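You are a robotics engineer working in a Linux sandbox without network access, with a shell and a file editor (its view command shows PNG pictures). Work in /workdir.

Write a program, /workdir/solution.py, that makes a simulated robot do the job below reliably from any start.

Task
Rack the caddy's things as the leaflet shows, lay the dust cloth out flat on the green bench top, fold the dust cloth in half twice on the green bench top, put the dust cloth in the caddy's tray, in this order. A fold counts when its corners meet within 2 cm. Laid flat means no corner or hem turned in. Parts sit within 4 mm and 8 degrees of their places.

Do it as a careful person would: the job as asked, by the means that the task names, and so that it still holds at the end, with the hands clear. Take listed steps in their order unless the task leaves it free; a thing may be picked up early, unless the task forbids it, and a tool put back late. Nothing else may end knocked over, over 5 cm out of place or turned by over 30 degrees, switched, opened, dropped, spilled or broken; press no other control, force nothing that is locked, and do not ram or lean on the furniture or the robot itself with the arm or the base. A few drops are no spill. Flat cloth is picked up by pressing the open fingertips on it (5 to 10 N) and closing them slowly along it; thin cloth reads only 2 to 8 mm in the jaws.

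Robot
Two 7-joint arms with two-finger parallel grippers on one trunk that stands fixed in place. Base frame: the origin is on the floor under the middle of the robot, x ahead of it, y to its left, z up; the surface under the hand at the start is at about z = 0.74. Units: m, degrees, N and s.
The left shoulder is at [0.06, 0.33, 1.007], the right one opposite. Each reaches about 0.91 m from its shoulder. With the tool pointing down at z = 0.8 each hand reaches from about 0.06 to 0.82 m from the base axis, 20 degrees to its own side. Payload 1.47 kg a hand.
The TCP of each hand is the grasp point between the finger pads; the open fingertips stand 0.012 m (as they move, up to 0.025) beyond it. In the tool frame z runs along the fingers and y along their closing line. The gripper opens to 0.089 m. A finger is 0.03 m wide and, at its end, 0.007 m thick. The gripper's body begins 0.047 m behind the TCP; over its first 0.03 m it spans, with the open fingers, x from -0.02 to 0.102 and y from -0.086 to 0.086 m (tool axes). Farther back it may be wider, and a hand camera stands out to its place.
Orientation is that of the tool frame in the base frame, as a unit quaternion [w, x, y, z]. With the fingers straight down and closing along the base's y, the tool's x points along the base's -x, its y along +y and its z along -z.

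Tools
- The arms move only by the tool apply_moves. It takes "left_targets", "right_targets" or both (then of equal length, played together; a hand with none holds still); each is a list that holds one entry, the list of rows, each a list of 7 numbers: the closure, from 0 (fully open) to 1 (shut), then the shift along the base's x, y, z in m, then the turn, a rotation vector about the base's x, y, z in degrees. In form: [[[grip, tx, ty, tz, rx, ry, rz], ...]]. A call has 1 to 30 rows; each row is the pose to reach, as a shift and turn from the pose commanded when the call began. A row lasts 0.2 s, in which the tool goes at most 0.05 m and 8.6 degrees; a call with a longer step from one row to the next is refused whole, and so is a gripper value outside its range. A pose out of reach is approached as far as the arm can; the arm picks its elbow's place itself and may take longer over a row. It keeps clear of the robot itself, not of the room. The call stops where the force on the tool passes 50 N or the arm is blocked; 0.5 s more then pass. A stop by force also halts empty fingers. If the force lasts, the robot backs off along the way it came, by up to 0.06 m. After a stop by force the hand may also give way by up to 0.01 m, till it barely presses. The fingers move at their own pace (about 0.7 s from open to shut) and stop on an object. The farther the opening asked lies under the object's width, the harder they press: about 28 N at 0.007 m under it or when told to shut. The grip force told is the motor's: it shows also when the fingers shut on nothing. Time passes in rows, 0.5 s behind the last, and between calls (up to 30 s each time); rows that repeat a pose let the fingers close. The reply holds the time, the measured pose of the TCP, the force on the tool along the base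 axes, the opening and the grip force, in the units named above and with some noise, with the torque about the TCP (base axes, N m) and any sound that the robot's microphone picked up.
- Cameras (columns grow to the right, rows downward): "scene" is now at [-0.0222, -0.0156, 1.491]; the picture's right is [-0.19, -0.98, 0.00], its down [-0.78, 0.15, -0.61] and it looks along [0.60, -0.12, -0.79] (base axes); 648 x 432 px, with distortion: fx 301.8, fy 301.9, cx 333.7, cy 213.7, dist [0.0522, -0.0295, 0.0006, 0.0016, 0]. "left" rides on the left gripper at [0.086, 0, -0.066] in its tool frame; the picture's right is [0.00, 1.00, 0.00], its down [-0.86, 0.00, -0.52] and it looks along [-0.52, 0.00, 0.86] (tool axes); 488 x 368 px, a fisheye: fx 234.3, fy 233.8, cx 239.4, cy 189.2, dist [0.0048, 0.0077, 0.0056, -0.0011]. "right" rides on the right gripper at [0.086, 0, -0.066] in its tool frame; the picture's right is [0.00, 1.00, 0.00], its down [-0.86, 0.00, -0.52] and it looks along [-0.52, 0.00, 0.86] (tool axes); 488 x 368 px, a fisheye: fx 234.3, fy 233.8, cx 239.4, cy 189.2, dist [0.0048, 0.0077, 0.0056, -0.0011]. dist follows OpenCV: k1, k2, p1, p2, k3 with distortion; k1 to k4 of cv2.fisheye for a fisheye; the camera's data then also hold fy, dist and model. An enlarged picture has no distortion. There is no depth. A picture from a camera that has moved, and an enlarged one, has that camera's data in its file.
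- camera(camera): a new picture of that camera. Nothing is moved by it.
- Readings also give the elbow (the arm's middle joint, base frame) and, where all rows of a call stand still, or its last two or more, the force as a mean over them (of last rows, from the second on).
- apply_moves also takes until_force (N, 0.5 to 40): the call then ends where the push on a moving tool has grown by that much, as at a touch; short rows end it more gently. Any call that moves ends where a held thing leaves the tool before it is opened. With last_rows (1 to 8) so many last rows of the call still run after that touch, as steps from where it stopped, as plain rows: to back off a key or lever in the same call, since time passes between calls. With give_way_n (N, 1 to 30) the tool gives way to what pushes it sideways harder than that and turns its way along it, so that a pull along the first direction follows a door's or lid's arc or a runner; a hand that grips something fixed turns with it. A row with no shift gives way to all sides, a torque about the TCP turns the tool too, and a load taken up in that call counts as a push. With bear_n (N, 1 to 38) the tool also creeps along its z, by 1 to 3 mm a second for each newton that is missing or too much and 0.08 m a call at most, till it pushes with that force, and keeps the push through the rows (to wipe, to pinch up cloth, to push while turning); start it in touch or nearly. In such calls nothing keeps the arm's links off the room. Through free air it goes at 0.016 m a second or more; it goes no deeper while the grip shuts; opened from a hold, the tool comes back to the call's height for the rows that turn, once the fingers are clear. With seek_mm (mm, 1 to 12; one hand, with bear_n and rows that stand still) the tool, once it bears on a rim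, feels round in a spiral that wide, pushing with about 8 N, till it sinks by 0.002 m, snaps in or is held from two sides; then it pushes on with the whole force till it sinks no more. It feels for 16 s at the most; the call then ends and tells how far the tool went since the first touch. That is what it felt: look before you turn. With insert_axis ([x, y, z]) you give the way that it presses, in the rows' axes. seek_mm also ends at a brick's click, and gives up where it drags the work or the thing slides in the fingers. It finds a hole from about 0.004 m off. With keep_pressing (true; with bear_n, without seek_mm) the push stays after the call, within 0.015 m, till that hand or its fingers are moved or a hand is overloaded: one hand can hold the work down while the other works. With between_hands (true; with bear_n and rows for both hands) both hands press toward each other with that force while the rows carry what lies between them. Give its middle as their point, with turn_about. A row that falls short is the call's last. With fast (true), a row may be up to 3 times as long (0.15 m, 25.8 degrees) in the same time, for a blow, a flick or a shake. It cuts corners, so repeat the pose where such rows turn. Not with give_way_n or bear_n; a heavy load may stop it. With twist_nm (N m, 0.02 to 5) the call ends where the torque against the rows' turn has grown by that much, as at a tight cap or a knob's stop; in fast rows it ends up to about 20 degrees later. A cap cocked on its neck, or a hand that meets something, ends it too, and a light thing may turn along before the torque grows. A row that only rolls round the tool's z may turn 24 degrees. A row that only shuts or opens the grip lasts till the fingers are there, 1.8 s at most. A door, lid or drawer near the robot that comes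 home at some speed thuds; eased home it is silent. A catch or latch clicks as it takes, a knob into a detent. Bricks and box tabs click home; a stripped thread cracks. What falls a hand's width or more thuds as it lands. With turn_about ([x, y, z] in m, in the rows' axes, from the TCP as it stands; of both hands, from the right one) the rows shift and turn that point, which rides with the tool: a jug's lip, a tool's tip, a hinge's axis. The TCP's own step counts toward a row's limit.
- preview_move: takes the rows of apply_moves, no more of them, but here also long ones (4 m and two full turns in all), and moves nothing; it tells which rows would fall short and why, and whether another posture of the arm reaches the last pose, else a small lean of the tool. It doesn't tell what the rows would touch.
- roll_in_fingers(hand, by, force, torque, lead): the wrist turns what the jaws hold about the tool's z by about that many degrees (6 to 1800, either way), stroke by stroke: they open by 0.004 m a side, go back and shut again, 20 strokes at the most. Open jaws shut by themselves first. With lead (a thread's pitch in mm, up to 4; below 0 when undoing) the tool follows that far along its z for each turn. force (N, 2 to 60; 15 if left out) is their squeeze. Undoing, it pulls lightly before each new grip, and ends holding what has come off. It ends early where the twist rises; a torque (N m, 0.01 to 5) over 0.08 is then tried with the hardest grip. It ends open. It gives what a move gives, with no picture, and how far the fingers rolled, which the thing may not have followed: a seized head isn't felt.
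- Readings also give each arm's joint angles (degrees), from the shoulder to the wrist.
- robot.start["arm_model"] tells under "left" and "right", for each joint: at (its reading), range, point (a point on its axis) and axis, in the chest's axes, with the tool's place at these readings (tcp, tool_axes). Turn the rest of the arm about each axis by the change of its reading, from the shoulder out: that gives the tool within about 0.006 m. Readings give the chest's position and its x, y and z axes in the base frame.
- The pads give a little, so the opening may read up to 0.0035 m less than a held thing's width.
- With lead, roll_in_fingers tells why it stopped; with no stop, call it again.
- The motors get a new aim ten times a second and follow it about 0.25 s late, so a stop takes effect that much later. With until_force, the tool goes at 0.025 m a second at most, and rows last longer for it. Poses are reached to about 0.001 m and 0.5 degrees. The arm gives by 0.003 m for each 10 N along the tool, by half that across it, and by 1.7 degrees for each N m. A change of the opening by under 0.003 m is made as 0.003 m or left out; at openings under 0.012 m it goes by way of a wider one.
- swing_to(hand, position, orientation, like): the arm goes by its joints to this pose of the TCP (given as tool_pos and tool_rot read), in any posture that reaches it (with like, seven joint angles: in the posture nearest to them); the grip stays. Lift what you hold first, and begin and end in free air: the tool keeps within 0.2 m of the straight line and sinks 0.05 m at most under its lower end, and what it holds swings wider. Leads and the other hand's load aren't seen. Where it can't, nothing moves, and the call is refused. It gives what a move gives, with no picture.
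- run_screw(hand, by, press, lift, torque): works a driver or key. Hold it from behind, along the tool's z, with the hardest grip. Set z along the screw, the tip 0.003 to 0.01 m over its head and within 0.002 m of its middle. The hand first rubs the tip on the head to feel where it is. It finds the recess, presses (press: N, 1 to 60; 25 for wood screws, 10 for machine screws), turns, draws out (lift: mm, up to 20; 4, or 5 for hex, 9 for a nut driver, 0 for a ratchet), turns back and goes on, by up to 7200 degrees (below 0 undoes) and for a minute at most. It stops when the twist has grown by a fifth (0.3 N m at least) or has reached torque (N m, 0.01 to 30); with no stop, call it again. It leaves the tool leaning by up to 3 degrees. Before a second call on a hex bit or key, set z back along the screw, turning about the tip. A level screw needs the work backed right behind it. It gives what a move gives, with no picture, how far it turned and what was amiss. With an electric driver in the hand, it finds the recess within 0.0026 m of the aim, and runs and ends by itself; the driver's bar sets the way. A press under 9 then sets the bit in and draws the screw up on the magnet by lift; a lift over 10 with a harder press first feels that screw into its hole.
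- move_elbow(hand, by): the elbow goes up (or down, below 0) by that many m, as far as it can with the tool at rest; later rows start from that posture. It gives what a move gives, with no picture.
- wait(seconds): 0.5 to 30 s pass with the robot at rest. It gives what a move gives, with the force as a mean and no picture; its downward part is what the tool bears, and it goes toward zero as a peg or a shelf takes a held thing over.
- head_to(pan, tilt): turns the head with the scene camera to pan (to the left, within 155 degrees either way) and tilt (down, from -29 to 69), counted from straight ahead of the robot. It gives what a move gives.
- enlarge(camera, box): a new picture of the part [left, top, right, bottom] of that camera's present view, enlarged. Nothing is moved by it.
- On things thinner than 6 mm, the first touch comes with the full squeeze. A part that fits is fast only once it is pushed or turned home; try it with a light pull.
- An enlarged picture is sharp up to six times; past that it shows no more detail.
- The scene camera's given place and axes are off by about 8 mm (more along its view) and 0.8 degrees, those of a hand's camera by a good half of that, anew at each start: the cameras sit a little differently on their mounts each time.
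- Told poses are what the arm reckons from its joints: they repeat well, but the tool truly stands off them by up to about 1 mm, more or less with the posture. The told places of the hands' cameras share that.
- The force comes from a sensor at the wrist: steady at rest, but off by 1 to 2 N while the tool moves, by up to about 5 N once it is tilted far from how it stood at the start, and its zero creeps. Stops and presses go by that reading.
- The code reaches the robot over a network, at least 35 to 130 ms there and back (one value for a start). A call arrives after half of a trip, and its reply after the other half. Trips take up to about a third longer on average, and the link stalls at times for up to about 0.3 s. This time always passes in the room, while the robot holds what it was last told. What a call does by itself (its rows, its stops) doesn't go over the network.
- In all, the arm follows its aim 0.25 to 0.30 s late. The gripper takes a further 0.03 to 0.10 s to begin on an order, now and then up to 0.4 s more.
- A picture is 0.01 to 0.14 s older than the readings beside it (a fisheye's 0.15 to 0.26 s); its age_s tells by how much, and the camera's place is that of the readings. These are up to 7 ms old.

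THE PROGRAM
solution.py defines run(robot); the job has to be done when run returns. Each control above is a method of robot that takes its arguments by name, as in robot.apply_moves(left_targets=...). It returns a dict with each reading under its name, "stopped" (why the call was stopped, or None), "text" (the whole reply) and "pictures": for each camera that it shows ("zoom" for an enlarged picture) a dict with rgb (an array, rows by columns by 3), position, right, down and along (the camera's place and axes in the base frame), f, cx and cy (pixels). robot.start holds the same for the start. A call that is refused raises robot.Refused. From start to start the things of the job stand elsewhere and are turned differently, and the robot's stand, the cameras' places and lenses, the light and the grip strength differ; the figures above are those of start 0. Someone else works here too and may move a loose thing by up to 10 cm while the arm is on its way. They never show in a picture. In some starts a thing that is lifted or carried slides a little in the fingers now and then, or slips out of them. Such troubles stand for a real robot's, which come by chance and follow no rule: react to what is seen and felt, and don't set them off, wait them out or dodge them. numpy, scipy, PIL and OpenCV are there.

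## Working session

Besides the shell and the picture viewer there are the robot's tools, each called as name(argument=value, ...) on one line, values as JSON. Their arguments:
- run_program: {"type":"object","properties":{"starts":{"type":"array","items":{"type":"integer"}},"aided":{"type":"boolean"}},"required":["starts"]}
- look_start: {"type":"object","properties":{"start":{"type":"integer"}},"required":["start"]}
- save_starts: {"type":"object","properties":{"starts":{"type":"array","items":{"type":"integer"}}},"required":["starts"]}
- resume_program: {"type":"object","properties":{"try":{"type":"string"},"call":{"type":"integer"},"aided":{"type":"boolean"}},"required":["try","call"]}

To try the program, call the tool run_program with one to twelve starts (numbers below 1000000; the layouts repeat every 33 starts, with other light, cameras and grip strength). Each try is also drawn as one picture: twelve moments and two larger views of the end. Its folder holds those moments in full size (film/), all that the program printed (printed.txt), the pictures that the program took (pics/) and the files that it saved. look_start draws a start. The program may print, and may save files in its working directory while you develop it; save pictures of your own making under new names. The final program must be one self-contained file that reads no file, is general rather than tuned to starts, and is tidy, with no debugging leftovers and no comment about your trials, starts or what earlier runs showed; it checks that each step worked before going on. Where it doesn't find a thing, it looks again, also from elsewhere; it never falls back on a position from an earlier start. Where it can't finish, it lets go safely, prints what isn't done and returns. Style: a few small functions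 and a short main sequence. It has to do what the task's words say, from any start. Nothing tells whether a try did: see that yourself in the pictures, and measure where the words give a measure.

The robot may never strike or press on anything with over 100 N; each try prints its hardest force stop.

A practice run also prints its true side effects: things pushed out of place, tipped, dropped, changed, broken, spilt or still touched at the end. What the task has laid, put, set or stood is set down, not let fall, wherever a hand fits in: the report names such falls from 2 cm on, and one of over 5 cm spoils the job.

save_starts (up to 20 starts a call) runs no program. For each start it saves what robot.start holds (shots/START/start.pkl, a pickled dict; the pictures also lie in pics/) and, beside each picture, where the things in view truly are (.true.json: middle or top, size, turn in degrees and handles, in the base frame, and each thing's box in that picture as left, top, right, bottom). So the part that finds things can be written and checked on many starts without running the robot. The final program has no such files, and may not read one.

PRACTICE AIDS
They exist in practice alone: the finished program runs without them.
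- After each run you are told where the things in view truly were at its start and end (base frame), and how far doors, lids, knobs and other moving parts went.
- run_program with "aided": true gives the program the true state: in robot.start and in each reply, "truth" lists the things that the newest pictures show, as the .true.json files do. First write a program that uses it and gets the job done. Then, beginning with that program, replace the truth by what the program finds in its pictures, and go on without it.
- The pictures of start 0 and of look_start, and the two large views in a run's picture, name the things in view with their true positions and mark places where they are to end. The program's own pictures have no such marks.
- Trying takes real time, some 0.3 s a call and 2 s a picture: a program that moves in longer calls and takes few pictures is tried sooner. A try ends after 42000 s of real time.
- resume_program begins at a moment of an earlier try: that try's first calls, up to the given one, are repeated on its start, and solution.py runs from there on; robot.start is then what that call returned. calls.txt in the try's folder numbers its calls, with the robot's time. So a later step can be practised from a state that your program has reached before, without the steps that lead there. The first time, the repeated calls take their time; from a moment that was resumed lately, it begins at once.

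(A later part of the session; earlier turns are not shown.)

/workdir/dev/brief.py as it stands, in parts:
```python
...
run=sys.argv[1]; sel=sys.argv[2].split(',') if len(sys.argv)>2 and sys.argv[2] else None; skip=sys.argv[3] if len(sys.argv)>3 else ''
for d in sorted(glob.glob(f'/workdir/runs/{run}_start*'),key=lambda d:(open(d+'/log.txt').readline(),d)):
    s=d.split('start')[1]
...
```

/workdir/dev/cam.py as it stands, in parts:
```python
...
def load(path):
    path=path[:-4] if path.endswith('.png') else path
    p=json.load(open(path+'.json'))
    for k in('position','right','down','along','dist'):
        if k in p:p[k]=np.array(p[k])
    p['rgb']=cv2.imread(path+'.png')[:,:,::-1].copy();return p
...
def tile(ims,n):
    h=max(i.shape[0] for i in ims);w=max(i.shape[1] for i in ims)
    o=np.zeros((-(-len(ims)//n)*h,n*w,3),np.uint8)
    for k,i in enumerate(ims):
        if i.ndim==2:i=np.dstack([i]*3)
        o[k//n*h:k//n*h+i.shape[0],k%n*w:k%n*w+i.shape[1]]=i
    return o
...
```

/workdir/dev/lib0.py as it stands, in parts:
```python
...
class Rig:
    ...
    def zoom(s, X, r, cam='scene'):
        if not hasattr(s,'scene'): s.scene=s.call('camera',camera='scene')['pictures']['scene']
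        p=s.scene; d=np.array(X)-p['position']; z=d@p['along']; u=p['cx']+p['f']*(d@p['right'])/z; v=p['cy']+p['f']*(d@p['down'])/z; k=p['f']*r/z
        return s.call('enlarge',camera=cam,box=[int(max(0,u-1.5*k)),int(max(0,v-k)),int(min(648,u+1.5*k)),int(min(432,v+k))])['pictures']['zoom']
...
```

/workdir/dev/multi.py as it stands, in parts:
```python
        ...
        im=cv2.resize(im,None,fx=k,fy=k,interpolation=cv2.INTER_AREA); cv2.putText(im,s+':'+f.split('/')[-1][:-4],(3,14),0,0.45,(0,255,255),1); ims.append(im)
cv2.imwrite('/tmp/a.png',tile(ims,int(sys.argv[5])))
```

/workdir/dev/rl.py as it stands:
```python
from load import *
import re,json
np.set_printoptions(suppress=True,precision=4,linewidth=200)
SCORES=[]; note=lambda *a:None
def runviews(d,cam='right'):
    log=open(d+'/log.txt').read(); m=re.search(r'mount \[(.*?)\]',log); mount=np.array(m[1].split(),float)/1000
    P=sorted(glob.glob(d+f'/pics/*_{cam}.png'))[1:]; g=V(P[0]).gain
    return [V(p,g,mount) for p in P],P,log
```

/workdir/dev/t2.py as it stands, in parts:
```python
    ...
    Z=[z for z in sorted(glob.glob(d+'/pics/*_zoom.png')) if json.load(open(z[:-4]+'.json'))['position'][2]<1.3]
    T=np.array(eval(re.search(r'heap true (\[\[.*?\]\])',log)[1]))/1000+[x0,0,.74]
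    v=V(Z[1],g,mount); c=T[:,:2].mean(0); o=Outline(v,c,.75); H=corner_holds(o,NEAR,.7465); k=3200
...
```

run_program(starts=[28,52,25,59,9,14,36,38,0,44,7,51], aided=true)

```text
start 28: the program ran to its end; ended at 354 s after 186 calls; force stops 0; side effects: none; picture: runs/021_start28/film.png
truly, at the start (base frame, m): blue tester pot middle [0.708, -0.55, 0.774], turned 101.0 degrees; green tester pot middle [0.565, -0.579, 0.774], turned 101.0 degrees; red tester pot middle [0.536, -0.435, 0.774], turned 101.0 degrees; roller sleeve middle [0.608, -0.421, 0.796], turned 11.0 degrees; roller sleeve middle [0.68, -0.407, 0.796], turned 11.0 degrees; yellow edging tape middle [0.583, -0.501, 0.758], turned 11.0 degrees; purple edging tape middle [0.662, -0.485, 0.758], turned 11.0 degrees; sanding sponge middle [0.637, -0.564, 0.783], turned -79.0 degrees; dust cloth middle [0.626, 0.422, 0.757], its own corners [[0.735, 0.534, 0.745], [0.525, 0.522, 0.745], [0.504, 0.319, 0.755], [0.732, 0.325, 0.745]], 43% lying open; green bench top top [0.721, 0.08, 0.74], turned -90.0 degrees; caddy's tray top [0.622, -0.493, 0.746], turned 11.0 degrees
truly, at the end (base frame, m): blue tester pot middle [0.707, -0.55, 0.774], turned 101.0 degrees; green tester pot middle [0.564, -0.579, 0.774], turned 101.0 degrees; red tester pot middle [0.528, -0.435, 0.774], turned 101.0 degrees; roller sleeve middle [0.558, -0.406, 0.785], turned 26.0 degrees; roller sleeve middle [0.654, -0.399, 0.777], turned 51.0 degrees; yellow edging tape middle [0.579, -0.502, 0.758], turned 9.0 degrees; sanding sponge middle [0.635, -0.565, 0.783], turned -79.0 degrees; dust cloth middle [0.615, -0.48, 0.774], its own corners [[0.55, -0.437, 0.787], [0.551, -0.436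, 0.785], [0.549, -0.435, 0.802], [0.552, -0.425, 0.804]], 20% lying open; green bench top top [0.721, 0.08, 0.74], turned -90.0 degrees; caddy's tray top [0.621, -0.493, 0.746], turned 11.0 degrees; cloth tray middle [0.626, 0.42, 0.748], turned -88.0 degrees

start 52: the program ran to its end; ended at 457 s after 241 calls; force stops 0; side effects: none; picture: runs/021_start52/film.png
truly, at the start (base frame, m): blue tester pot middle [0.523, -0.328, 0.774], turned -118.0 degrees; green tester pot middle [0.652, -0.396, 0.774], turned -118.0 degrees; red tester pot middle [0.584, -0.525, 0.774], turned -118.0 degrees; roller sleeve middle [0.52, -0.491, 0.796], turned 152.0 degrees; roller sleeve middle [0.455, -0.457, 0.796], turned 152.0 degrees; yellow edging tape middle [0.589, -0.445, 0.758], turned 152.0 degrees; purple edging tape middle [0.518, -0.408, 0.758], turned 152.0 degrees; sanding sponge middle [0.588, -0.362, 0.783], turned 62.0 degrees; dust cloth middle [0.611, 0.32, 0.757], its own corners [[0.735, 0.415, 0.745], [0.525, 0.434, 0.745], [0.475, 0.236, 0.755], [0.701, 0.208, 0.745]], 43% lying open; green bench top top [0.771, -0.02, 0.74], turned -90.0 degrees; caddy's tray top [0.554, -0.427, 0.746], turned 152.0 degrees; paint caddy middle [0.527, -0.477, 0.775], turned 152.0 degrees
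truly, at the end (base frame, m): blue tester pot middle [0.517, -0.325, 0.774], turned -117.0 degrees; green tester pot middle [0.648, -0.392, 0.774], turned -116.0 degrees; red tester pot middle [0.581, -0.522, 0.774], turned -117.0 degrees; roller sleeve middle [0.499, -0.496, 0.796], turned 152.0 degrees; roller sleeve middle [0.443, -0.467, 0.796], turned 155.0 degrees; yellow edging tape middle [0.49, -0.622, 0.778], turned 124.0 degrees; purple edging tape middle [0.49, -0.622, 0.802], turned 145.0 degrees; sanding sponge middle [0.431, -0.592, 0.783], turned 153.0 degrees; dust cloth middle [0.558, -0.43, 0.765], its own corners [[0.553, -0.436, 0.748], [0.517, -0.386, 0.747], [0.526, -0.38, 0.747], [0.534, -0.339, 0.755]], 21% lying open; green bench top top [0.771, -0.02, 0.74], turned -90.0 degrees; caddy's tray top [0.549, -0.424, 0.746], turned 153.0 degrees; cloth tray middle [0.611, 0.318, 0.748], turned -96.0 degrees

start 25: the program ran to its end; ended at 550 s after 280 calls; force stops 0; side effects: none; picture: runs/021_start25/film.png
truly, at the start (base frame, m): blue tester pot middle [0.608, -0.199, 0.774], turned -99.0 degrees; green tester pot middle [0.753, -0.222, 0.774], turned -99.0 degrees; red tester pot middle [0.73, -0.366, 0.774], turned -99.0 degrees; roller sleeve middle [0.658, -0.355, 0.796], turned 171.0 degrees; roller sleeve middle [0.586, -0.343, 0.796], turned 171.0 degrees; yellow edging tape middle [0.709, -0.289, 0.758], turned 171.0 degrees; purple edging tape middle [0.629, -0.276, 0.758], turned 171.0 degrees; sanding sponge middle [0.68, -0.21, 0.783], turned 81.0 degrees; dust cloth middle [0.714, 0.413, 0.757], its own corners [[0.841, 0.505, 0.745], [0.631, 0.528, 0.745], [0.577, 0.331, 0.755],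 [0.802, 0.299, 0.745]], 43% lying open; green bench top top [0.821, 0.03, 0.74], turned -90.0 degrees; caddy's tray top [0.669, -0.282, 0.746], turned 171.0 degrees; paint caddy middle [0.66, -0.339, 0.775], turned 171.0 degrees
truly, at the end (base frame, m): blue tester pot middle [0.716, -0.441, 0.774], turned -7.0 degrees; green tester pot middle [0.645, -0.431, 0.774], turned -14.0 degrees; red tester pot middle [0.574, -0.421, 0.774], turned -51.0 degrees; roller sleeve middle [0.726, -0.498, 0.816], turned 173.0 degrees; roller sleeve middle [0.549, -0.473, 0.816], turned 174.0 degrees; yellow edging tape middle [0.672, -0.491, 0.778], turned 141.0 degrees; purple edging tape middle [0.672, -0.491, 0.802], turned 163.0 degrees; sanding sponge middle [0.609, -0.483, 0.783], turned -9.0 degrees; dust cloth middle [0.671, -0.27, 0.756], its own corners [[0.6, -0.187, 0.747], [0.592, -0.198, 0.749], [0.598, -0.199, 0.75], [0.604, -0.195, 0.754]], 23% lying open; green bench top top [0.821, 0.03, 0.74], turned -90.0 degrees; caddy's tray top [0.666, -0.284, 0.746], turned 172.0 degrees; cloth tray middle [0.714, 0.41, 0.748], turned -98.0 degrees

start 59: the program ran to its end; ended at 543 s after 283 calls; force stops 0; side effects: none; picture: runs/021_start59/film.png
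truly, at the start (base frame, m): blue tester pot middle [0.507, -0.251, 0.774], turned 4.0 degrees; green tester pot middle [0.496, -0.105, 0.774], turned 4.0 degrees; red tester pot middle [0.642, -0.095, 0.774], turned 4.0 degrees; roller sleeve middle [0.647, -0.168, 0.796], turned -86.0 degrees; roller sleeve middle [0.652, -0.24, 0.796], turned -86.0 degrees; yellow edging tape middle [0.571, -0.133, 0.758], turned -86.0 degrees; purple edging tape middle [0.577, -0.213, 0.758], turned -86.0 degrees; sanding sponge middle [0.501, -0.178, 0.783], turned -176.0 degrees; dust cloth middle [0.643, 0.312, 0.757], its own corners [[0.699, 0.457, 0.745], [0.51, 0.363, 0.745], [0.571, 0.168, 0.755], [0.778, 0.263, 0.745]], 43% lying open; green bench top top [0.721, 0.03, 0.74], turned -90.0 degrees; caddy's tray top [0.574, -0.173, 0.746], turned -86.0 degrees; paint caddy middle [0.631, -0.169, 0.775], turned -86.0 degrees; cloth tray middle [0.644, 0.31, 0.748], turned -65.0 degrees
truly, at the end (base frame, m): blue tester pot middle [0.711, -0.092, 0.774], turned 98.0 degrees; green tester pot middle [0.719, -0.163, 0.774], turned 92.0 degrees; red tester pot middle [0.724, -0.234, 0.774], turned 87.0 degrees; roller sleeve middle [0.766, -0.068, 0.816], turned -80.0 degrees; roller sleeve middle [0.781, -0.247, 0.816], turned -80.0 degrees; yellow edging tape middle [0.771, -0.122, 0.778], turned -107.0 degrees; purple edging tape middle [0.772, -0.122, 0.802], turned -92.0 degrees; sanding sponge middle [0.778, -0.188, 0.783], turned 95.0 degrees; dust cloth middle [0.603, -0.184, 0.76], its own corners [[0.546, -0.239, 0.747], [0.515, -0.171, 0.747], [0.532, -0.13, 0.747], [0.629, -0.141, 0.767]], 27% lying open; green bench top top [0.721, 0.03, 0.74], turned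 -90.0 degrees; caddy's tray top [0.571, -0.175, 0.746], turned -85.0 degrees; cloth tray middle [0.644, 0.31, 0.748], turned -65.0 degrees

start 9: the program ran to its end; ended at 483 s after 269 calls; force stops 0; side effects: none; picture: runs/021_start9/film.png
truly, at the start (base frame, m): blue tester pot middle [0.617, -0.566, 0.774], turned 76.0 degrees; green tester pot middle [0.475, -0.532, 0.774], turned 76.0 degrees; red tester pot middle [0.51, -0.39, 0.774], turned 76.0 degrees; roller sleeve middle [0.581, -0.407, 0.796], turned -14.0 degrees; roller sleeve middle [0.652, -0.424, 0.796], turned -14.0 degrees; yellow edging tape middle [0.525, -0.469, 0.758], turned -14.0 degrees; purple edging tape middle [0.603, -0.488, 0.758], turned -14.0 degrees; sanding sponge middle [0.546, -0.549, 0.783], turned -104.0 degrees; dust cloth middle [0.708, 0.27, 0.757], its own corners [[0.775, 0.411, 0.745], [0.58, 0.331, 0.745], [0.626, 0.133, 0.755], [0.84, 0.212, 0.745]], 43% lying open; green bench top top [0.721, -0.07, 0.74], turned -90.0 degrees; caddy's tray top [0.564, -0.478, 0.746], turned -14.0 degrees; paint caddy middle [0.577, -0.423, 0.775], turned -14.0 degrees
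truly, at the end (base frame, m): blue tester pot middle [0.54, -0.319, 0.774], turned -17.0 degrees; green tester pot middle [0.608, -0.341, 0.774], turned -5.0 degrees; red tester pot middle [0.678, -0.363, 0.774], turned 49.0 degrees; roller sleeve middle [0.54, -0.26, 0.816], turned -17.0 degrees; roller sleeve middle [0.712, -0.315, 0.816], turned -16.0 degrees; yellow edging tape middle [0.592, -0.276, 0.778], turned 28.0 degrees; purple edging tape middle [0.592, -0.276, 0.802], turned -2.0 degrees; sanding sponge middle [0.653, -0.296, 0.783], turned -17.0 degrees; dust cloth middle [0.574, -0.477, 0.753], its own corners [[0.505, -0.4, 0.747], [0.511, -0.387, 0.748], [0.512, -0.388, 0.75], [0.519, -0.383, 0.75]], 25% lying open; green bench top top [0.721, -0.07, 0.74], turned -90.0 degrees; caddy's tray top [0.566, -0.48, 0.746], turned -17.0 degrees

start 14: the program ran to its end; ended at 390 s after 223 calls; force stops 0; side effects: dust cloth is still touched; picture: runs/021_start14/film.png
truly, at the start (base frame, m): blue tester pot middle [0.634, -0.598, 0.774], turned 94.0 degrees; green tester pot middle [0.488, -0.608, 0.774], turned 94.0 degrees; red tester pot middle [0.478, -0.462, 0.774], turned 94.0 degrees; roller sleeve middle [0.551, -0.457, 0.796], turned 4.0 degrees; roller sleeve middle [0.624, -0.452, 0.796], turned 4.0 degrees; yellow edging tape middle [0.516, -0.533, 0.758], turned 4.0 degrees; purple edging tape middle [0.596, -0.527, 0.758], turned 4.0 degrees; sanding sponge middle [0.561, -0.603, 0.783], turned -86.0 degrees; dust cloth middle [0.44, 0.288, 0.757], its own corners [[0.544, 0.405, 0.745], [0.335, 0.383, 0.745], [0.323, 0.18, 0.755], [0.551, 0.196, 0.745]], 43% lying open; green bench top top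 [0.571, 0.03, 0.74], turned -90.0 degrees; caddy's tray top [0.556, -0.53, 0.746], turned 4.0 degrees; leaflet middle [0.72, 0.08, 0.873], turned -94.0 degrees; cloth tray middle [0.441, 0.286, 0.748], turned -85.0 degrees; paint caddy middle [0.552, -0.473, 0.775], turned 4.0 degrees
truly, at the end (base frame, m): blue tester pot middle [0.475, -0.387, 0.774], turned 2.0 degrees; green tester pot middle [0.547, -0.382, 0.774], turned 12.0 degrees; red tester pot middle [0.619, -0.379, 0.774], turned 67.0 degrees; roller sleeve middle [0.453, -0.334, 0.816], turned 1.0 degrees; roller sleeve middle [0.632, -0.322, 0.816], turned 2.0 degrees; yellow edging tape middle [0.508, -0.328, 0.778], turned 52.0 degrees; purple edging tape middle [0.506, -0.328, 0.802], turned 23.0 degrees; sanding sponge middle [0.573, -0.324, 0.783], turned -177.0 degrees; dust cloth middle [0.32, -0.057, 0.743], its own corners [[0.268, 0.13, 0.741], [0.26, 0.121, 0.743], [0.221, -0.213, 0.736], [0.221, -0.205, 0.733]], 51% lying open; green bench top top [0.571, 0.03, 0.74], turned -90.0 degrees; caddy's tray top [0.556, -0.53, 0.746], turned 4.0 degrees; paint caddy middle [0.552, -0.473, 0.775], turned 4.0 degrees; leaflet middle [0.72, 0.08, 0.873], turned -94.0 degrees

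start 36: the program ran to its end; ended at 527 s after 283 calls; force stops 0; side effects: none; picture: runs/021_start36/film.png
truly, at the start (base frame, m): blue tester pot middle [0.771, -0.338, 0.774], turned 156.0 degrees; green tester pot middle [0.711, -0.471, 0.774], turned 156.0 degrees; red tester pot middle [0.578, -0.412, 0.774], turned 156.0 degrees; roller sleeve middle [0.608, -0.345, 0.796], turned 66.0 degrees; roller sleeve middle [0.637, -0.279, 0.796], turned 66.0 degrees; yellow edging tape middle [0.658, -0.412, 0.758], turned 66.0 degrees; purple edging tape middle [0.691, -0.338, 0.758], turned 66.0 degrees; sanding sponge middle [0.741, -0.404, 0.783], turned -24.0 degrees; dust cloth middle [0.586, 0.356, 0.757], its own corners [[0.717, 0.442, 0.745], [0.509, 0.475, 0.745], [0.445, 0.281, 0.755], [0.668, 0.238, 0.745]], 43% lying open; green bench top top [0.721, 0.08, 0.74], turned -90.0 degrees; caddy's tray top [0.674, -0.375, 0.746], turned 66.0 degrees; cloth tray middle [0.586, 0.354, 0.748], turned -100.0 degrees
truly, at the end (base frame, m): blue tester pot middle [0.509, -0.391, 0.774], turned 72.0 degrees; green tester pot middle [0.535, -0.324, 0.774], turned 76.0 degrees; red tester pot middle [0.562, -0.257, 0.774], turned 127.0 degrees; roller sleeve middle [0.452, -0.388, 0.816], turned 73.0 degrees; roller sleeve middle [0.517, -0.219, 0.816], turned 73.0 degrees; yellow edging tape middle [0.471, -0.337, 0.778], turned 116.0 degrees; purple edging tape middle [0.471, -0.337, 0.802], turned 87.0 degrees; sanding sponge middle [0.496, -0.276, 0.783], turned 69.0 degrees; dust cloth middle [0.675, -0.381, 0.755], its own corners [[0.776, -0.355, 0.747], [0.771, -0.352, 0.748], [0.777, -0.338, 0.749], [0.782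, -0.344, 0.751]], 25% lying open; green bench top top [0.721, 0.08, 0.74], turned -90.0 degrees; caddy's tray top [0.673, -0.376, 0.746], turned 69.0 degrees; cloth tray middle [0.586, 0.354, 0.748], turned -100.0 degrees

start 38: the program ran to its end; ended at 516 s after 288 calls; force stops 0; side effects: none; picture: runs/021_start38/film.png
truly, at the start (base frame, m): blue tester pot middle [0.785, -0.399, 0.774], turned 158.0 degrees; green tester pot middle [0.731, -0.535, 0.774], turned 158.0 degrees; red tester pot middle [0.595, -0.481, 0.774], turned 158.0 degrees; roller sleeve middle [0.622, -0.413, 0.796], turned 68.0 degrees; roller sleeve middle [0.649, -0.345, 0.796], turned 68.0 degrees; yellow edging tape middle [0.675, -0.477, 0.758], turned 68.0 degrees; purple edging tape middle [0.705, -0.403, 0.758], turned 68.0 degrees; sanding sponge middle [0.758, -0.467, 0.783], turned -22.0 degrees; dust cloth middle [0.604, 0.391, 0.757], its own corners [[0.715, 0.502, 0.745], [0.504, 0.492, 0.745], [0.481, 0.29, 0.755], [0.708, 0.293, 0.745]], 42% lying open; green bench top top [0.671, 0.03, 0.74], turned -90.0 degrees; leaflet middle [0.799, 0.004, 0.873], turned -86.0 degrees; cloth tray middle [0.604, 0.389, 0.748], turned -88.0 degrees
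truly, at the end (base frame, m): blue tester pot middle [0.519, -0.459, 0.774], turned 74.0 degrees; green tester pot middle [0.544, -0.389, 0.774], turned 84.0 degrees; red tester pot middle [0.57, -0.323, 0.774], turned 96.0 degrees; roller sleeve middle [0.523, -0.288, 0.816], turned 71.0 degrees; roller sleeve middle [0.461, -0.456, 0.816], turned 65.0 degrees; yellow edging tape middle [0.479, -0.404, 0.778], turned 130.0 degrees; purple edging tape middle [0.48, -0.405, 0.802], turned 90.0 degrees; sanding sponge middle [0.501, -0.344, 0.783], turned 70.0 degrees; dust cloth middle [0.692, -0.435, 0.762], its own corners [[0.695, -0.454, 0.748], [0.688, -0.366, 0.747], [0.734, -0.35, 0.747], [0.798, -0.376, 0.747]], 26% lying open; green bench top top [0.671, 0.03, 0.74], turned -90.0 degrees; caddy's tray top [0.683, -0.44, 0.746], turned 70.0 degrees; cloth tray middle [0.604, 0.389, 0.748], turned -88.0 degrees

start 0: the program ran to its end; ended at 528 s after 279 calls; force stops 0; side effects: none; picture: runs/021_start0/film.png
truly, at the start (base frame, m): blue tester pot middle [0.452, -0.427, 0.774], turned -7.0 degrees; green tester pot middle [0.47, -0.282, 0.774], turned -7.0 degrees; red tester pot middle [0.615, -0.3, 0.774], turned -7.0 degrees; roller sleeve middle [0.606, -0.373, 0.796], turned -97.0 degrees; roller sleeve middle [0.597, -0.445, 0.796], turned -97.0 degrees; yellow edging tape middle [0.539, -0.324, 0.758], turned -97.0 degrees; purple edging tape middle [0.529, -0.403, 0.758], turned -97.0 degrees; sanding sponge middle [0.461, -0.355, 0.783], turned 173.0 degrees; dust cloth middle [0.606, 0.198, 0.757], its own corners [[0.7, 0.323, 0.745], [0.493, 0.284, 0.745], [0.498, 0.08, 0.755], [0.723, 0.114, 0.745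]], 43% lying open; green bench top top [0.721, -0.12, 0.74], turned -90.0 degrees; caddy's tray top [0.534, -0.364, 0.746], turned -97.0 degrees; cloth tray middle [0.606, 0.196, 0.748], turned -81.0 degrees; paint caddy middle [0.59, -0.371, 0.775], turned -97.0 degrees; leaflet middle [0.898, -0.043, 0.873], turned -92.0 degrees
truly, at the end (base frame, m): blue tester pot middle [0.688, -0.311, 0.774], turned 65.0 degrees; green tester pot middle [0.681, -0.383, 0.774], turned 78.0 degrees; red tester pot middle [0.673, -0.455, 0.774], turned 67.0 degrees; roller sleeve middle [0.745, -0.299, 0.816], turned -100.0 degrees; roller sleeve middle [0.725, -0.478, 0.816], turned -100.0 degrees; yellow edging tape middle [0.74, -0.353, 0.778], turned -125.0 degrees; purple edging tape middle [0.74, -0.353, 0.802], turned -104.0 degrees; sanding sponge middle [0.734, -0.419, 0.783], turned -96.0 degrees; dust cloth middle [0.534, -0.357, 0.751], its own corners [[0.457, -0.277, 0.747], [0.459, -0.281, 0.749], [0.461, -0.278, 0.749], [0.47, -0.27, 0.751]], 26% lying open; green bench top top [0.721, -0.12, 0.74], turned -90.0 degrees; caddy's tray top [0.533, -0.366, 0.746], turned -96.0 degrees; cloth tray middle [0.606, 0.196, 0.748], turned -81.0 degrees

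start 44: the program ran to its end; ended at 517 s after 261 calls; force stops 0; side effects: none; picture: runs/021_start44/film.png
truly, at the start (base frame, m): blue tester pot middle [0.413, -0.173, 0.774], turned -38.0 degrees; green tester pot middle [0.502, -0.058, 0.774], turned -38.0 degrees; red tester pot middle [0.617, -0.147, 0.774], turned -38.0 degrees; roller sleeve middle [0.573, -0.205, 0.796], turned -128.0 degrees; roller sleeve middle [0.528, -0.262, 0.796], turned -128.0 degrees; yellow edging tape middle [0.539, -0.128, 0.758], turned -128.0 degrees; purple edging tape middle [0.49, -0.192, 0.758], turned -128.0 degrees; sanding sponge middle [0.457, -0.116, 0.783], turned 142.0 degrees; dust cloth middle [0.618, 0.216, 0.757], its own corners [[0.719, 0.336, 0.745], [0.51, 0.308, 0.745], [0.504, 0.105, 0.755], [0.731, 0.127, 0.745]], 42% lying open; green bench top top [0.671, -0.02, 0.74], turned -90.0 degrees; caddy's tray top [0.515, -0.16, 0.746], turned -128.0 degrees; cloth tray middle [0.619, 0.214, 0.748], turned -84.0 degrees; paint caddy middle [0.56, -0.195, 0.775], turned -128.0 degrees
truly, at the end (base frame, m): blue tester pot middle [0.68, -0.2, 0.774], turned 55.0 degrees; green tester pot middle [0.637, -0.257, 0.774], turned 45.0 degrees; red tester pot middle [0.594, -0.315, 0.774], turned 3.0 degrees; roller sleeve middle [0.627, -0.362, 0.816], turned -129.0 degrees; roller sleeve middle [0.735, -0.218, 0.816], turned -123.0 degrees; yellow edging tape middle [0.703, -0.262, 0.778], turned -154.0 degrees; purple edging tape middle [0.703, -0.262, 0.802], turned -134.0 degrees; sanding sponge middle [0.662, -0.314, 0.783], turned -127.0 degrees; dust cloth middle [0.512, -0.165, 0.753], its own corners [[0.497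, -0.046, 0.747], [0.478, -0.066, 0.749], [0.525, -0.064, 0.748], [0.488, -0.062, 0.77]], 27% lying open; green bench top top [0.671, -0.02, 0.74], turned -90.0 degrees; caddy's tray top [0.519, -0.168, 0.746], turned -127.0 degrees; cloth tray middle [0.619, 0.214, 0.748], turned -84.0 degrees

start 7: the program ran to its end; ended at 459 s after 240 calls; force stops 0; side effects: none; picture: runs/021_start7/film.png
truly, at the start (base frame, m): blue tester pot middle [0.424, -0.289, 0.774], turned -80.0 degrees; green tester pot middle [0.568, -0.265, 0.774], turned -80.0 degrees; red tester pot middle [0.592, -0.409, 0.774], turned -80.0 degrees; roller sleeve middle [0.52, -0.421, 0.796], turned -170.0 degrees; roller sleeve middle [0.448, -0.433, 0.796], turned -170.0 degrees; yellow edging tape middle [0.547, -0.342, 0.758], turned -170.0 degrees; purple edging tape middle [0.468, -0.355, 0.758], turned -170.0 degrees; sanding sponge middle [0.496, -0.277, 0.783], turned 100.0 degrees; dust cloth middle [0.6, 0.289, 0.757], its own corners [[0.718, 0.391, 0.745], [0.507, 0.397, 0.745], [0.469, 0.197, 0.755], [0.697, 0.183, 0.745]], 42% lying open; green bench top top [0.671, -0.02, 0.74], turned -90.0 degrees; caddy's tray top [0.508, -0.349, 0.746], turned -170.0 degrees; paint caddy middle [0.517, -0.405, 0.775], turned -170.0 degrees; cloth tray middle [0.6, 0.287, 0.748], turned -93.0 degrees
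truly, at the end (base frame, m): blue tester pot middle [0.605, -0.498, 0.774], turned 9.0 degrees; green tester pot middle [0.535, -0.51, 0.774], turned -81.0 degrees; red tester pot middle [0.594, -0.425, 0.774], turned -80.0 degrees; roller sleeve middle [0.632, -0.551, 0.816], turned -170.0 degrees; yellow edging tape middle [0.578, -0.56, 0.778], turned 164.0 degrees; purple edging tape middle [0.579, -0.56, 0.802], turned -175.0 degrees; dust cloth middle [0.434, 0.055, 0.746], its own corners [[0.351, 0.145, 0.741], [0.35, 0.124, 0.743], [0.379, 0.159, 0.742], [0.374, 0.14, 0.746]], 26% lying open; green bench top top [0.671, -0.02, 0.74], turned -90.0 degrees; caddy's tray top [0.509, -0.366, 0.746], turned -170.0 degrees; cloth tray middle [0.6, 0.287, 0.748], turned -93.0 degrees

start 51: the program ran to its end; ended at 513 s after 284 calls; force stops 0; side effects: none; picture: runs/021_start51/film.png
truly, at the start (base frame, m): blue tester pot middle [0.545, -0.002, 0.774], turned -88.0 degrees; green tester pot middle [0.69, 0.004, 0.774], turned -88.0 degrees; red tester pot middle [0.697, -0.142, 0.774], turned -88.0 degrees; roller sleeve middle [0.624, -0.145, 0.796], turned -178.0 degrees; roller sleeve middle [0.551, -0.148, 0.796], turned -178.0 degrees; yellow edging tape middle [0.661, -0.07, 0.758], turned -178.0 degrees; purple edging tape middle [0.581, -0.074, 0.758], turned -178.0 degrees; sanding sponge middle [0.618, 0.001, 0.783], turned 92.0 degrees; dust cloth middle [0.691, 0.281, 0.757], its own corners [[0.827, 0.359, 0.745], [0.621, 0.404, 0.745], [0.546, 0.215, 0.755], [0.766, 0.158, 0.745]], 42% lying open; green bench top top [0.821, 0.03, 0.74], turned -90.0 degrees; caddy's tray top [0.621, -0.072, 0.746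], turned -178.0 degrees; paint caddy middle [0.623, -0.129, 0.775], turned -178.0 degrees; cloth tray middle [0.691, 0.279, 0.748], turned -104.0 degrees
truly, at the end (base frame, m): blue tester pot middle [0.7, -0.218, 0.774], turned 5.0 degrees; green tester pot middle [0.628, -0.224, 0.774], turned 0.0 degrees; red tester pot middle [0.559, -0.231, 0.774], turned -33.0 degrees; roller sleeve middle [0.724, -0.271, 0.816], turned 178.0 degrees; roller sleeve middle [0.546, -0.288, 0.816], turned -173.0 degrees; yellow edging tape middle [0.669, -0.277, 0.778], turned 158.0 degrees; purple edging tape middle [0.669, -0.277, 0.802], turned 180.0 degrees; sanding sponge middle [0.605, -0.284, 0.783], turned 5.0 degrees; dust cloth middle [0.622, -0.075, 0.752], its own corners [[0.529, -0.003, 0.747], [0.533, -0.008, 0.749], [0.555, 0.004, 0.748], [0.556, 0.009, 0.751]], 25% lying open; green bench top top [0.821, 0.03, 0.74], turned -90.0 degrees; caddy's tray top [0.615, -0.077, 0.746], turned -174.0 degrees; cloth tray middle [0.691, 0.279, 0.748], turned -104.0 degrees
```

```bash
cd /workdir; cat > dev/br.py <<'E'
"""br.py RUN [starts] [v]: one-glance log of whole runs"""
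import sys,glob,re,json,numpy as np
run=sys.argv[1]; sel=sys.argv[2].split(',') if len(sys.argv)>2 and sys.argv[2] else None; verbose=len(sys.argv)>3
def rel(l):
    C=np.array(json.loads(re.search(r'true (\[\[.*?\]\])',l)[1])); sp=max(np.linalg.norm(a-b) for a in C for b in C)
    f=lambda v:f'{v[0]},{v[1]}'+(f',z{v[2]}' if abs(v[2])>9 else '')
    if sp>300 and np.linalg.norm(C[0]-C[1])<100: return f'[{f(C[1])} {f(C[0]-C[1])} | {f(C[2])} {f(C[3]-C[2])}]'
    if sp>300: return 'flat'
    return f'[{f(C[1])}: {f(C[0]-C[1])} {f(C[2]-C[1])} {f(C[3]-C[1])}]={sp:.0f}'
for d in sorted(glob.glob(f'/workdir/runs/{run}_start*'),key=lambda d:(open(d+'/log.txt').readline(),d)):
    s=d.split('start')[1]
    if sel and s not in sel: continue
    L=open(d+'/log.txt').read().split('\n'); out=[f'== {s}({int(s)%33}) '+(L[0][8:] if L[0].startswith('VAR') else '')]; last=''; seen=''; stage=''
    takes=sum(l.startswith('take') for l in L); ins=sum(l.startswith('insert') for l in L); out.append(f'take{takes} ins{ins}')
    for l in L:
        if re.match(r'(RACKING FAILED|FAILED|PUT BACK|LOST|NOT WHERE|STOPPED|Traceback|NOTE)',l): out.append('!'+re.sub(r'STOPPED ','',l)[:70])
        elif l.startswith('nudged'): out.append('nudged')
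        elif l.startswith('taut'): out.append('lay')
        elif l.startswith('seen'): seen=l; out.append('d'+l.split('dent ')[1]) if not stage else 0
        elif l.startswith('strip'): stage='strip'; out.append('\n  strip '+str((np.array(re.findall(r'-?[\d.]+',l),float)[:2]*1000).round().astype(int)))
        elif l.startswith('lay yaw'): out.append('lay%d/%d/%d'%tuple(map(float,re.findall(r'-?[\d.]+',l))))
        elif re.match(r'  peek',l):
            if stage=='strip': out.append(rel(l)); stage='fold'
            elif verbose: out.append('p'+rel(l))
        elif re.match(r'  hem true',l) and verbose: out.append('h'+rel(l))
        elif re.match(r'   ?true',l): last=l
        elif l in('FOLD2','PUSHED'): out.append(('\n  ' if l=='FOLD2' else '')+l[0]+(rel(last) if last else '')+' '+re.sub(r'[ .]+',' ',re.search(r'size \[(.*?)\]',seen)[1]).strip().replace(' ','x'))
        elif re.match('INTRAY|HOME',l): out.append(l[0]+(rel(l) if l[0]=='I' else '='+l.split()[-1])+' o'+re.search(r'open 0(\S+)',l)[1])
    print(*out)
E
dev/py br.py 021
```

```text
== 0(0) 0 INSET 0.065 take11 ins11 !NOT WHERE SEEN ('blue pot', 0.01, 0.79, 0.44) !stopped in row 5 (right hand): the held thing left the tool; the comma !LOST !NOT WHERE SEEN ('green pot', 0.01, 0.77, 0.44) lay d83 d12 
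  strip [ -10 -126] [9,37 1,6 | -28,-296 5,-1] 
  F[8,35: 0,7 -2,-4 9,6]=15 170x159 P[-16,30: 0,7 -2,-4 8,6]=14 171x159 lay-5/-16/0 I[-76,-83: -3,-3 -4,1 -13,8]=15 o.27 H=16 o.26
== 14(14) 0 INSET 0.065 take8 ins27 lay d81 d15 
  strip [ -8 -40] [9,121 8,9 | -30,-213 0,8] !stopped in row 10 (left hand): the arm was blocked (arm near the robot !FAILED stopped in row 10 (left hand): the arm was blocked (arm near th
== 25(25) 0 INSET 0.065 take8 ins9 !stopped in row 1 (right hand): the held thing left the tool; the comma nudged nudged lay d78 d11 
  strip [-6 18] [16,183 3,11 | -29,-148 3,3] 
  F[14,180: 3,12 4,-3 10,-1]=16 166x155 P[-18,170: 2,12 4,-2 10,0]=16 167x155 lay-8/0/-90 I[87,-74: -5,-11 -6,1 -11,-4]=13 o.23 H=14 o.23
== 28(28) 0 INSET 0.065 take16 ins0 !NOT WHERE SEEN ('yellow tape', 0.01, 0.82, 0.44) !NOT WHERE SEEN ('yellow tape', 0.01, 0.83, 0.45) !NOT WHERE SEEN ('yellow tape', 0.01, 0.83, 0.43) !NOT WHERE SEEN ('yellow tape', 0.01, 0.83, 0.43) !NOT WHERE SEEN ('yellow tape', 0.01, 0.84, 0.44) !NOT WHERE SEEN ('yellow tape', 0.01, 0.83, 0.44) !NOT WHERE SEEN ('yellow tape', 0.01, 0.83, 0.43) !NOT WHERE SEEN ('yellow tape', 0.01, 0.83, 0.43) !NOT WHERE SEEN ('yellow tape', 0.01, 0.83, 0.44) !NOT WHERE SEEN ('yellow tape', 0.01, 0.83, 0.41) !NOT WHERE SEEN ('yellow tape', 0.01, 0.83, 0.45) !NOT WHERE SEEN ('yellow tape', 0.01, 0.83, 0.39) !NOT WHERE SEEN ('yellow tape', 0.01, 0.83, 0.43) !NOT WHERE SEEN ('yellow tape', 0.01, 0.82, 0.44) !NOT WHERE SEEN ('yellow tape', 0.01, 0.83, 0.39) !NOT WHERE SEEN ('yellow tape', 0.01, 0.83, 0.41) !RACKING FAILED not all things could be racked nudged lay d89 d12 
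  strip [-12 -23] [9,141 2,8 | -29,-191 3,0] 
  F[5,139: 2,8 -2,-7 10,1]=17 169x153 P[-23,133: 2,8 -3,-7 9,3]=17 169x155 lay11/-16/90 I[-58,69,z39: -1,0 -2,2,z17 3,11,z19]=22 o.2 H=22 o.2
== 7(7) 0 INSET 0.065 take7 ins9 !RACKING FAILED the sleeve was not found lay d93 d12 
  strip [-17 -17] [1,131 1,20 | -18,-206 -6,17] 
  F[-1,124: 1,21 29,35 25,20]=45 163x165 P[-1,124: 1,21 29,35 24,16]=45 163x169 !FAILED the cloth is not in the fingers
== 9(9) 0 INSET 0.065 take9 ins10 !stopped in row 7 (right hand): the held thing left the tool; the comma !LOST lay d83 d13 
  strip [-11 -57] [9,104 2,12 | -28,-228 0,5] 
  F[9,107: 1,11 -3,-1 5,1]=13 171x149 P[-15,99: 0,11 -3,-1 5,2]=13 170x148 lay-14/-21/90 I[-79,73: -2,-14 0,0 5,6]=21 o.25 H=22 o.25
== 36(3) 1 INSET 0.08 take8 ins13 !stopped in row 1 (right hand): the held thing left the tool; the comma !stopped in row 1 (right hand): the held thing left the tool; the comma !stopped in row 1 (right hand): the held thing left the tool; the comma !stopped in row 1 (right hand): the held thing left the tool; the comma !stopped in row 1 (right hand): the held thing left the tool; the comma !stopped in row 1 (right hand): the held thing left the tool; the comma !stopped in row 1 (right hand): the held thing left the tool; the comma !stopped in row 1 (right hand): the held thing left the tool; the comma !stopped in row 1 (right hand): the held thing left the tool; the comma lay d80 d13 
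  strip [-8 18] [12,180 0,10 | -29,-152 0,3] 
  F[13,181: -1,10 -13,0 -4,3]=16 178x150 P[2,179: 0,11 -12,1 -4,5]=16 177x152 lay-112/-6/-90 I[59,-81: -2,-6 14,-1 11,-7]=17 o.25 H=17 o.25
== 38(5) 1 INSET 0.08 take10 ins17 !stopped in row 6 (right hand): the held thing left the tool; the comma !LOST !NOT WHERE SEEN ('red pot', 0.01, 0.81, 0.42) lay d82 d12 
  strip [ -8 -32] [13,129 24,8,z14 | -28,-205 2,11] 
  F[3,132: 20,10 -6,-3 2,-6]=29 170x151 P[-16,125: 19,11 -6,-3 1,-5]=29 166x151 lay-110/-10/-90 I[72,23: -80,-37 31,-38 28,-108]=129 o.26 H=129 o.26
== 44(11) 1 INSET 0.08 take8 ins9 lay d91 d12 
  strip [-13 -97] [4,57 11,28 | -16,-278 -25,27,z-22] 
  F[-4,52: 10,29 25,20 33,-18,z40]=67 167x152 P[-26,39: 7,30 22,24 32,-11,z40]=63 165x152 lay-36/-17/0 I[-57,-86: -27,3 -30,37 -9,6,z22]=48 o.26 H=47 o.27
== 51(18) 1 INSET 0.08 take14 ins8 !NOT WHERE SEEN ('red pot', 0.01, 0.83, 0.39) !NOT WHERE SEEN ('red pot', 0.01, 0.83, 0.44) !NOT WHERE SEEN ('red pot', 0.01, 0.84, 0.42) !NOT WHERE SEEN ('red pot', 0.01, 0.82, 0.42) !NOT WHERE SEEN ('red pot', 0.01, 0.82, 0.39) !NOT WHERE SEEN ('red pot', 0.01, 0.84, 0.44) lay d82 d13 
  strip [ -8 -22] [9,139 1,11 | -28,-193 2,4] 
  F[2,135: 0,12 4,3 13,9]=16 169x155 P[-13,132: 0,11 3,3 13,9]=16 166x155 lay3/-3/-90 I[81,-73: 4,-5 -23,-12 -25,-16]=31 o.25 H=30 o.25
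== 52(19) 1 INSET 0.08 take16 ins5 !NOT WHERE SEEN ('yellow tape', 0.01, 0.84, 0.43) !NOT WHERE SEEN ('yellow tape', 0.01, 0.84, 0.39) !NOT WHERE SEEN ('yellow tape', 0.01, 0.84, 0.41) !NOT WHERE SEEN ('yellow tape', 0.01, 0.83, 0.39) !NOT WHERE SEEN ('yellow tape', 0.01, 0.84, 0.37) !NOT WHERE SEEN ('yellow tape', 0.01, 0.84, 0.44) !NOT WHERE SEEN ('yellow tape', 0.01, 0.84, 0.39) !NOT WHERE SEEN ('yellow tape', 0.01, 0.84, 0.44) !NOT WHERE SEEN ('yellow tape', 0.01, 0.84, 0.42) !NOT WHERE SEEN ('yellow tape', 0.01, 0.84, 0.39) !stopped in row 1 (right hand): the held thing left the tool; the comma !stopped in row 6 (right hand): the held thing left the tool; the comma !LOST !stopped in row 5 (right hand): the held thing left the tool; the comma !LOST !RACKING FAILED not all things could be racked nudged lay d77 d13 
  strip [ -6 -32] [18,129 21,7,z17 | -27,-205 4,9] 
  F[11,130: 36,2 -14,0 -9,-6]=50 173x155 P[-8,126: 36,3 -14,0 -9,-6]=50 169x155 lay-27/-11/-90 I[46,-19: -55,28 -6,-10 6,-50]=99 o.21 H=99 o.21
== 59(26) 1 INSET 0.08 take13 ins8 !NOT WHERE SEEN ('yellow tape', 0.01, 0.84, 0.4) !NOT WHERE SEEN ('yellow tape', 0.01, 0.82, 0.44) !NOT WHERE SEEN ('red pot', 0.01, 0.81, 0.39) !NOT WHERE SEEN ('red pot', 0.01, 0.8, 0.44) !NOT WHERE SEEN ('red pot', 0.01, 0.79, 0.42) lay d78 d12 
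  strip [ -6 -51] [15,109 18,4,z14 | -26,-223 8,4] 
  F[3,111: 12,-1 5,-5,z13 18,-1,z16]=24 167x159 P[-15,106: 22,7 6,-5 18,0]=23 164x160 lay5/-9/0 I[-10,-59: 71,24 -40,19 -20,115,z19]=130 o.27 H=130 o.27
```

```bash
cd /workdir; ls runs/021_start38/pics | grep -E "zoom.png" | tr '\n' ' '; cat > dev/pk.py <<'E'
"""pk.py RUN starts idx ncols scale: scene zooms only"""
import sys,glob,json
from cam import *
ims=[]
for s in sys.argv[2].split(','):
    fs=[f for f in sorted(glob.glob(f'/workdir/runs/{sys.argv[1]}_start{s}/pics/*zoom.png')) if json.load(open(f[:-4]+'.json'))['position'][2]>1.3]
    for i in map(int,sys.argv[3].split(',')):
        try: f=fs[i]
        except IndexError: ims.append(np.zeros_like(ims[-1])); continue
        im=cv2.imread(f); k=float(sys.argv[5])*640/im.shape[1]
        im=cv2.resize(im,None,fx=k,fy=k,interpolation=cv2.INTER_AREA); cv2.putText(im,s+':'+f.split('/')[-1][:3],(3,14),0,0.45,(0,255,255),1); ims.append(im)
cv2.imwrite('/tmp/a.png',tile(ims,int(sys.argv[4])))
E
dev/py pk.py 021 0,25,9,36,51,28,7,44,38,52,59,14 0 4 0.6
```

```text
207_zoom.png 209_zoom.png 211_zoom.png 235_zoom.png 247_zoom.png 262_zoom.png 269_zoom.png 271_zoom.png 282_zoom.png 293_zoom.png 301_zoom.png 303_zoom.png 305_zoom.png 309_zoom.png 327_zoom.png 
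```

View /tmp/a.png

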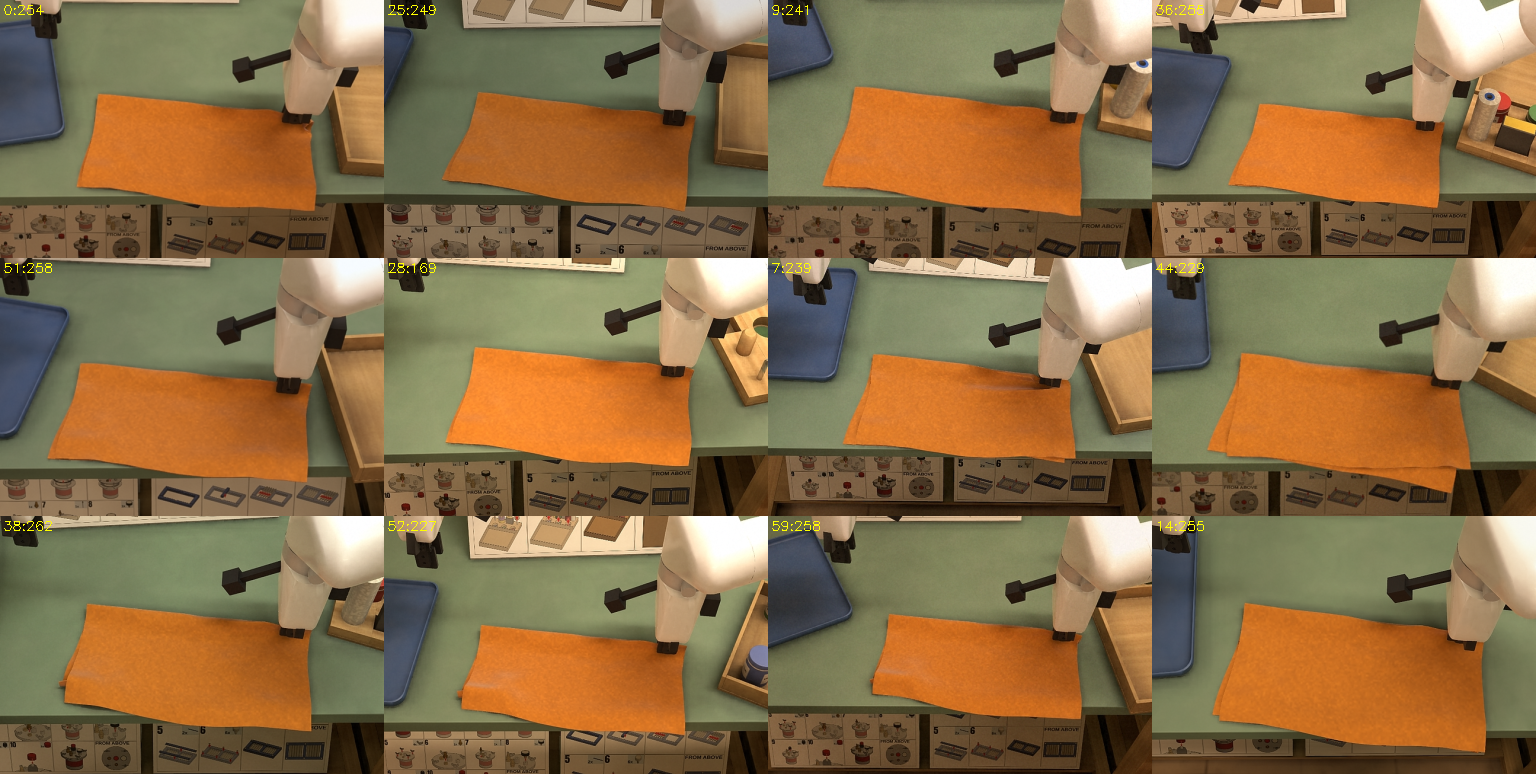

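```bash
cd /workdir; for s in 7 44 0; do echo == $s; grep -B2 -A8 "^FLAT" runs/021_start$s/log.txt | grep -v SHORT | sed -E 's/ T\[[^]]*\]//g' | cut -c1-200 | head -5; done; dev/py plans.py 021 7,44,36 -3,-2,-1 5 0.8 0.2
```

```text
== 7
seen t 362.0 c [166. -45.] size [334. 330.] yaw 0.2 area 0.963 dent 12
   true [[344, 135, 1], [2, 123, 1], [4, -212, 1], [346, -204, 1]] top 0.746 open 1.0 spread 486
FLAT
pinched t=379.5 l:[0.5169, 0.1061, 0.7669] [-90.0, 0.0, -0.0] F[0.0, -0.5, 0.0] w0.0031 g3.1 r:[0.5175, -0.1842, 0.765] [90.0, -0.0, 0.0] F[-0.3, 0.3, -0.1] w0.0028 g9.7 
strip [-0.0169 -0.017  -7.    ]
== 44
seen t 351.0 c [ 171. -126.] size [335. 333.] yaw 0.2 area 0.972 dent 12
   true [[346, 55, 1], [4, 43, 1], [7, -292, 3], [349, -284, 1]] top 0.747 open 1.0 spread 485
FLAT
pinched t=368.5 l:[0.5203, 0.0269, 0.7666] [-90.0, -0.0, 0.0] F[-0.1, 0.4, -0.4] w0.0023 g27.8 r:[0.5202, -0.2662, 0.7673] [90.0, -0.0, 0.0] F[-0.6, 0.2, -0.5] w0.0023 g28.1 
strip [-0.0129 -0.097  -7.    ]
== 0
seen t 379.2 c [ 173. -153.] size [335. 333.] yaw 0.2 area 0.971 dent 12
   true [[349, 26, 1], [7, 18, 1], [9, -318, 1], [349, -312, 1]] top 0.745 open 1.0 spread 484
FLAT
pinched t=397.1 l:[0.5723, -0.0002, 0.7653] [-90.0, -0.0, -0.0] F[-0.2, -0.1, -0.1] w0.0024 g27.4 r:[0.5736, -0.2918, 0.7663] [90.0, -0.0, -0.0] F[-0.1, 0.0, -0.1] w0.0024 g28.4 
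strip [-0.0099 -0.126  -7.    ]
```

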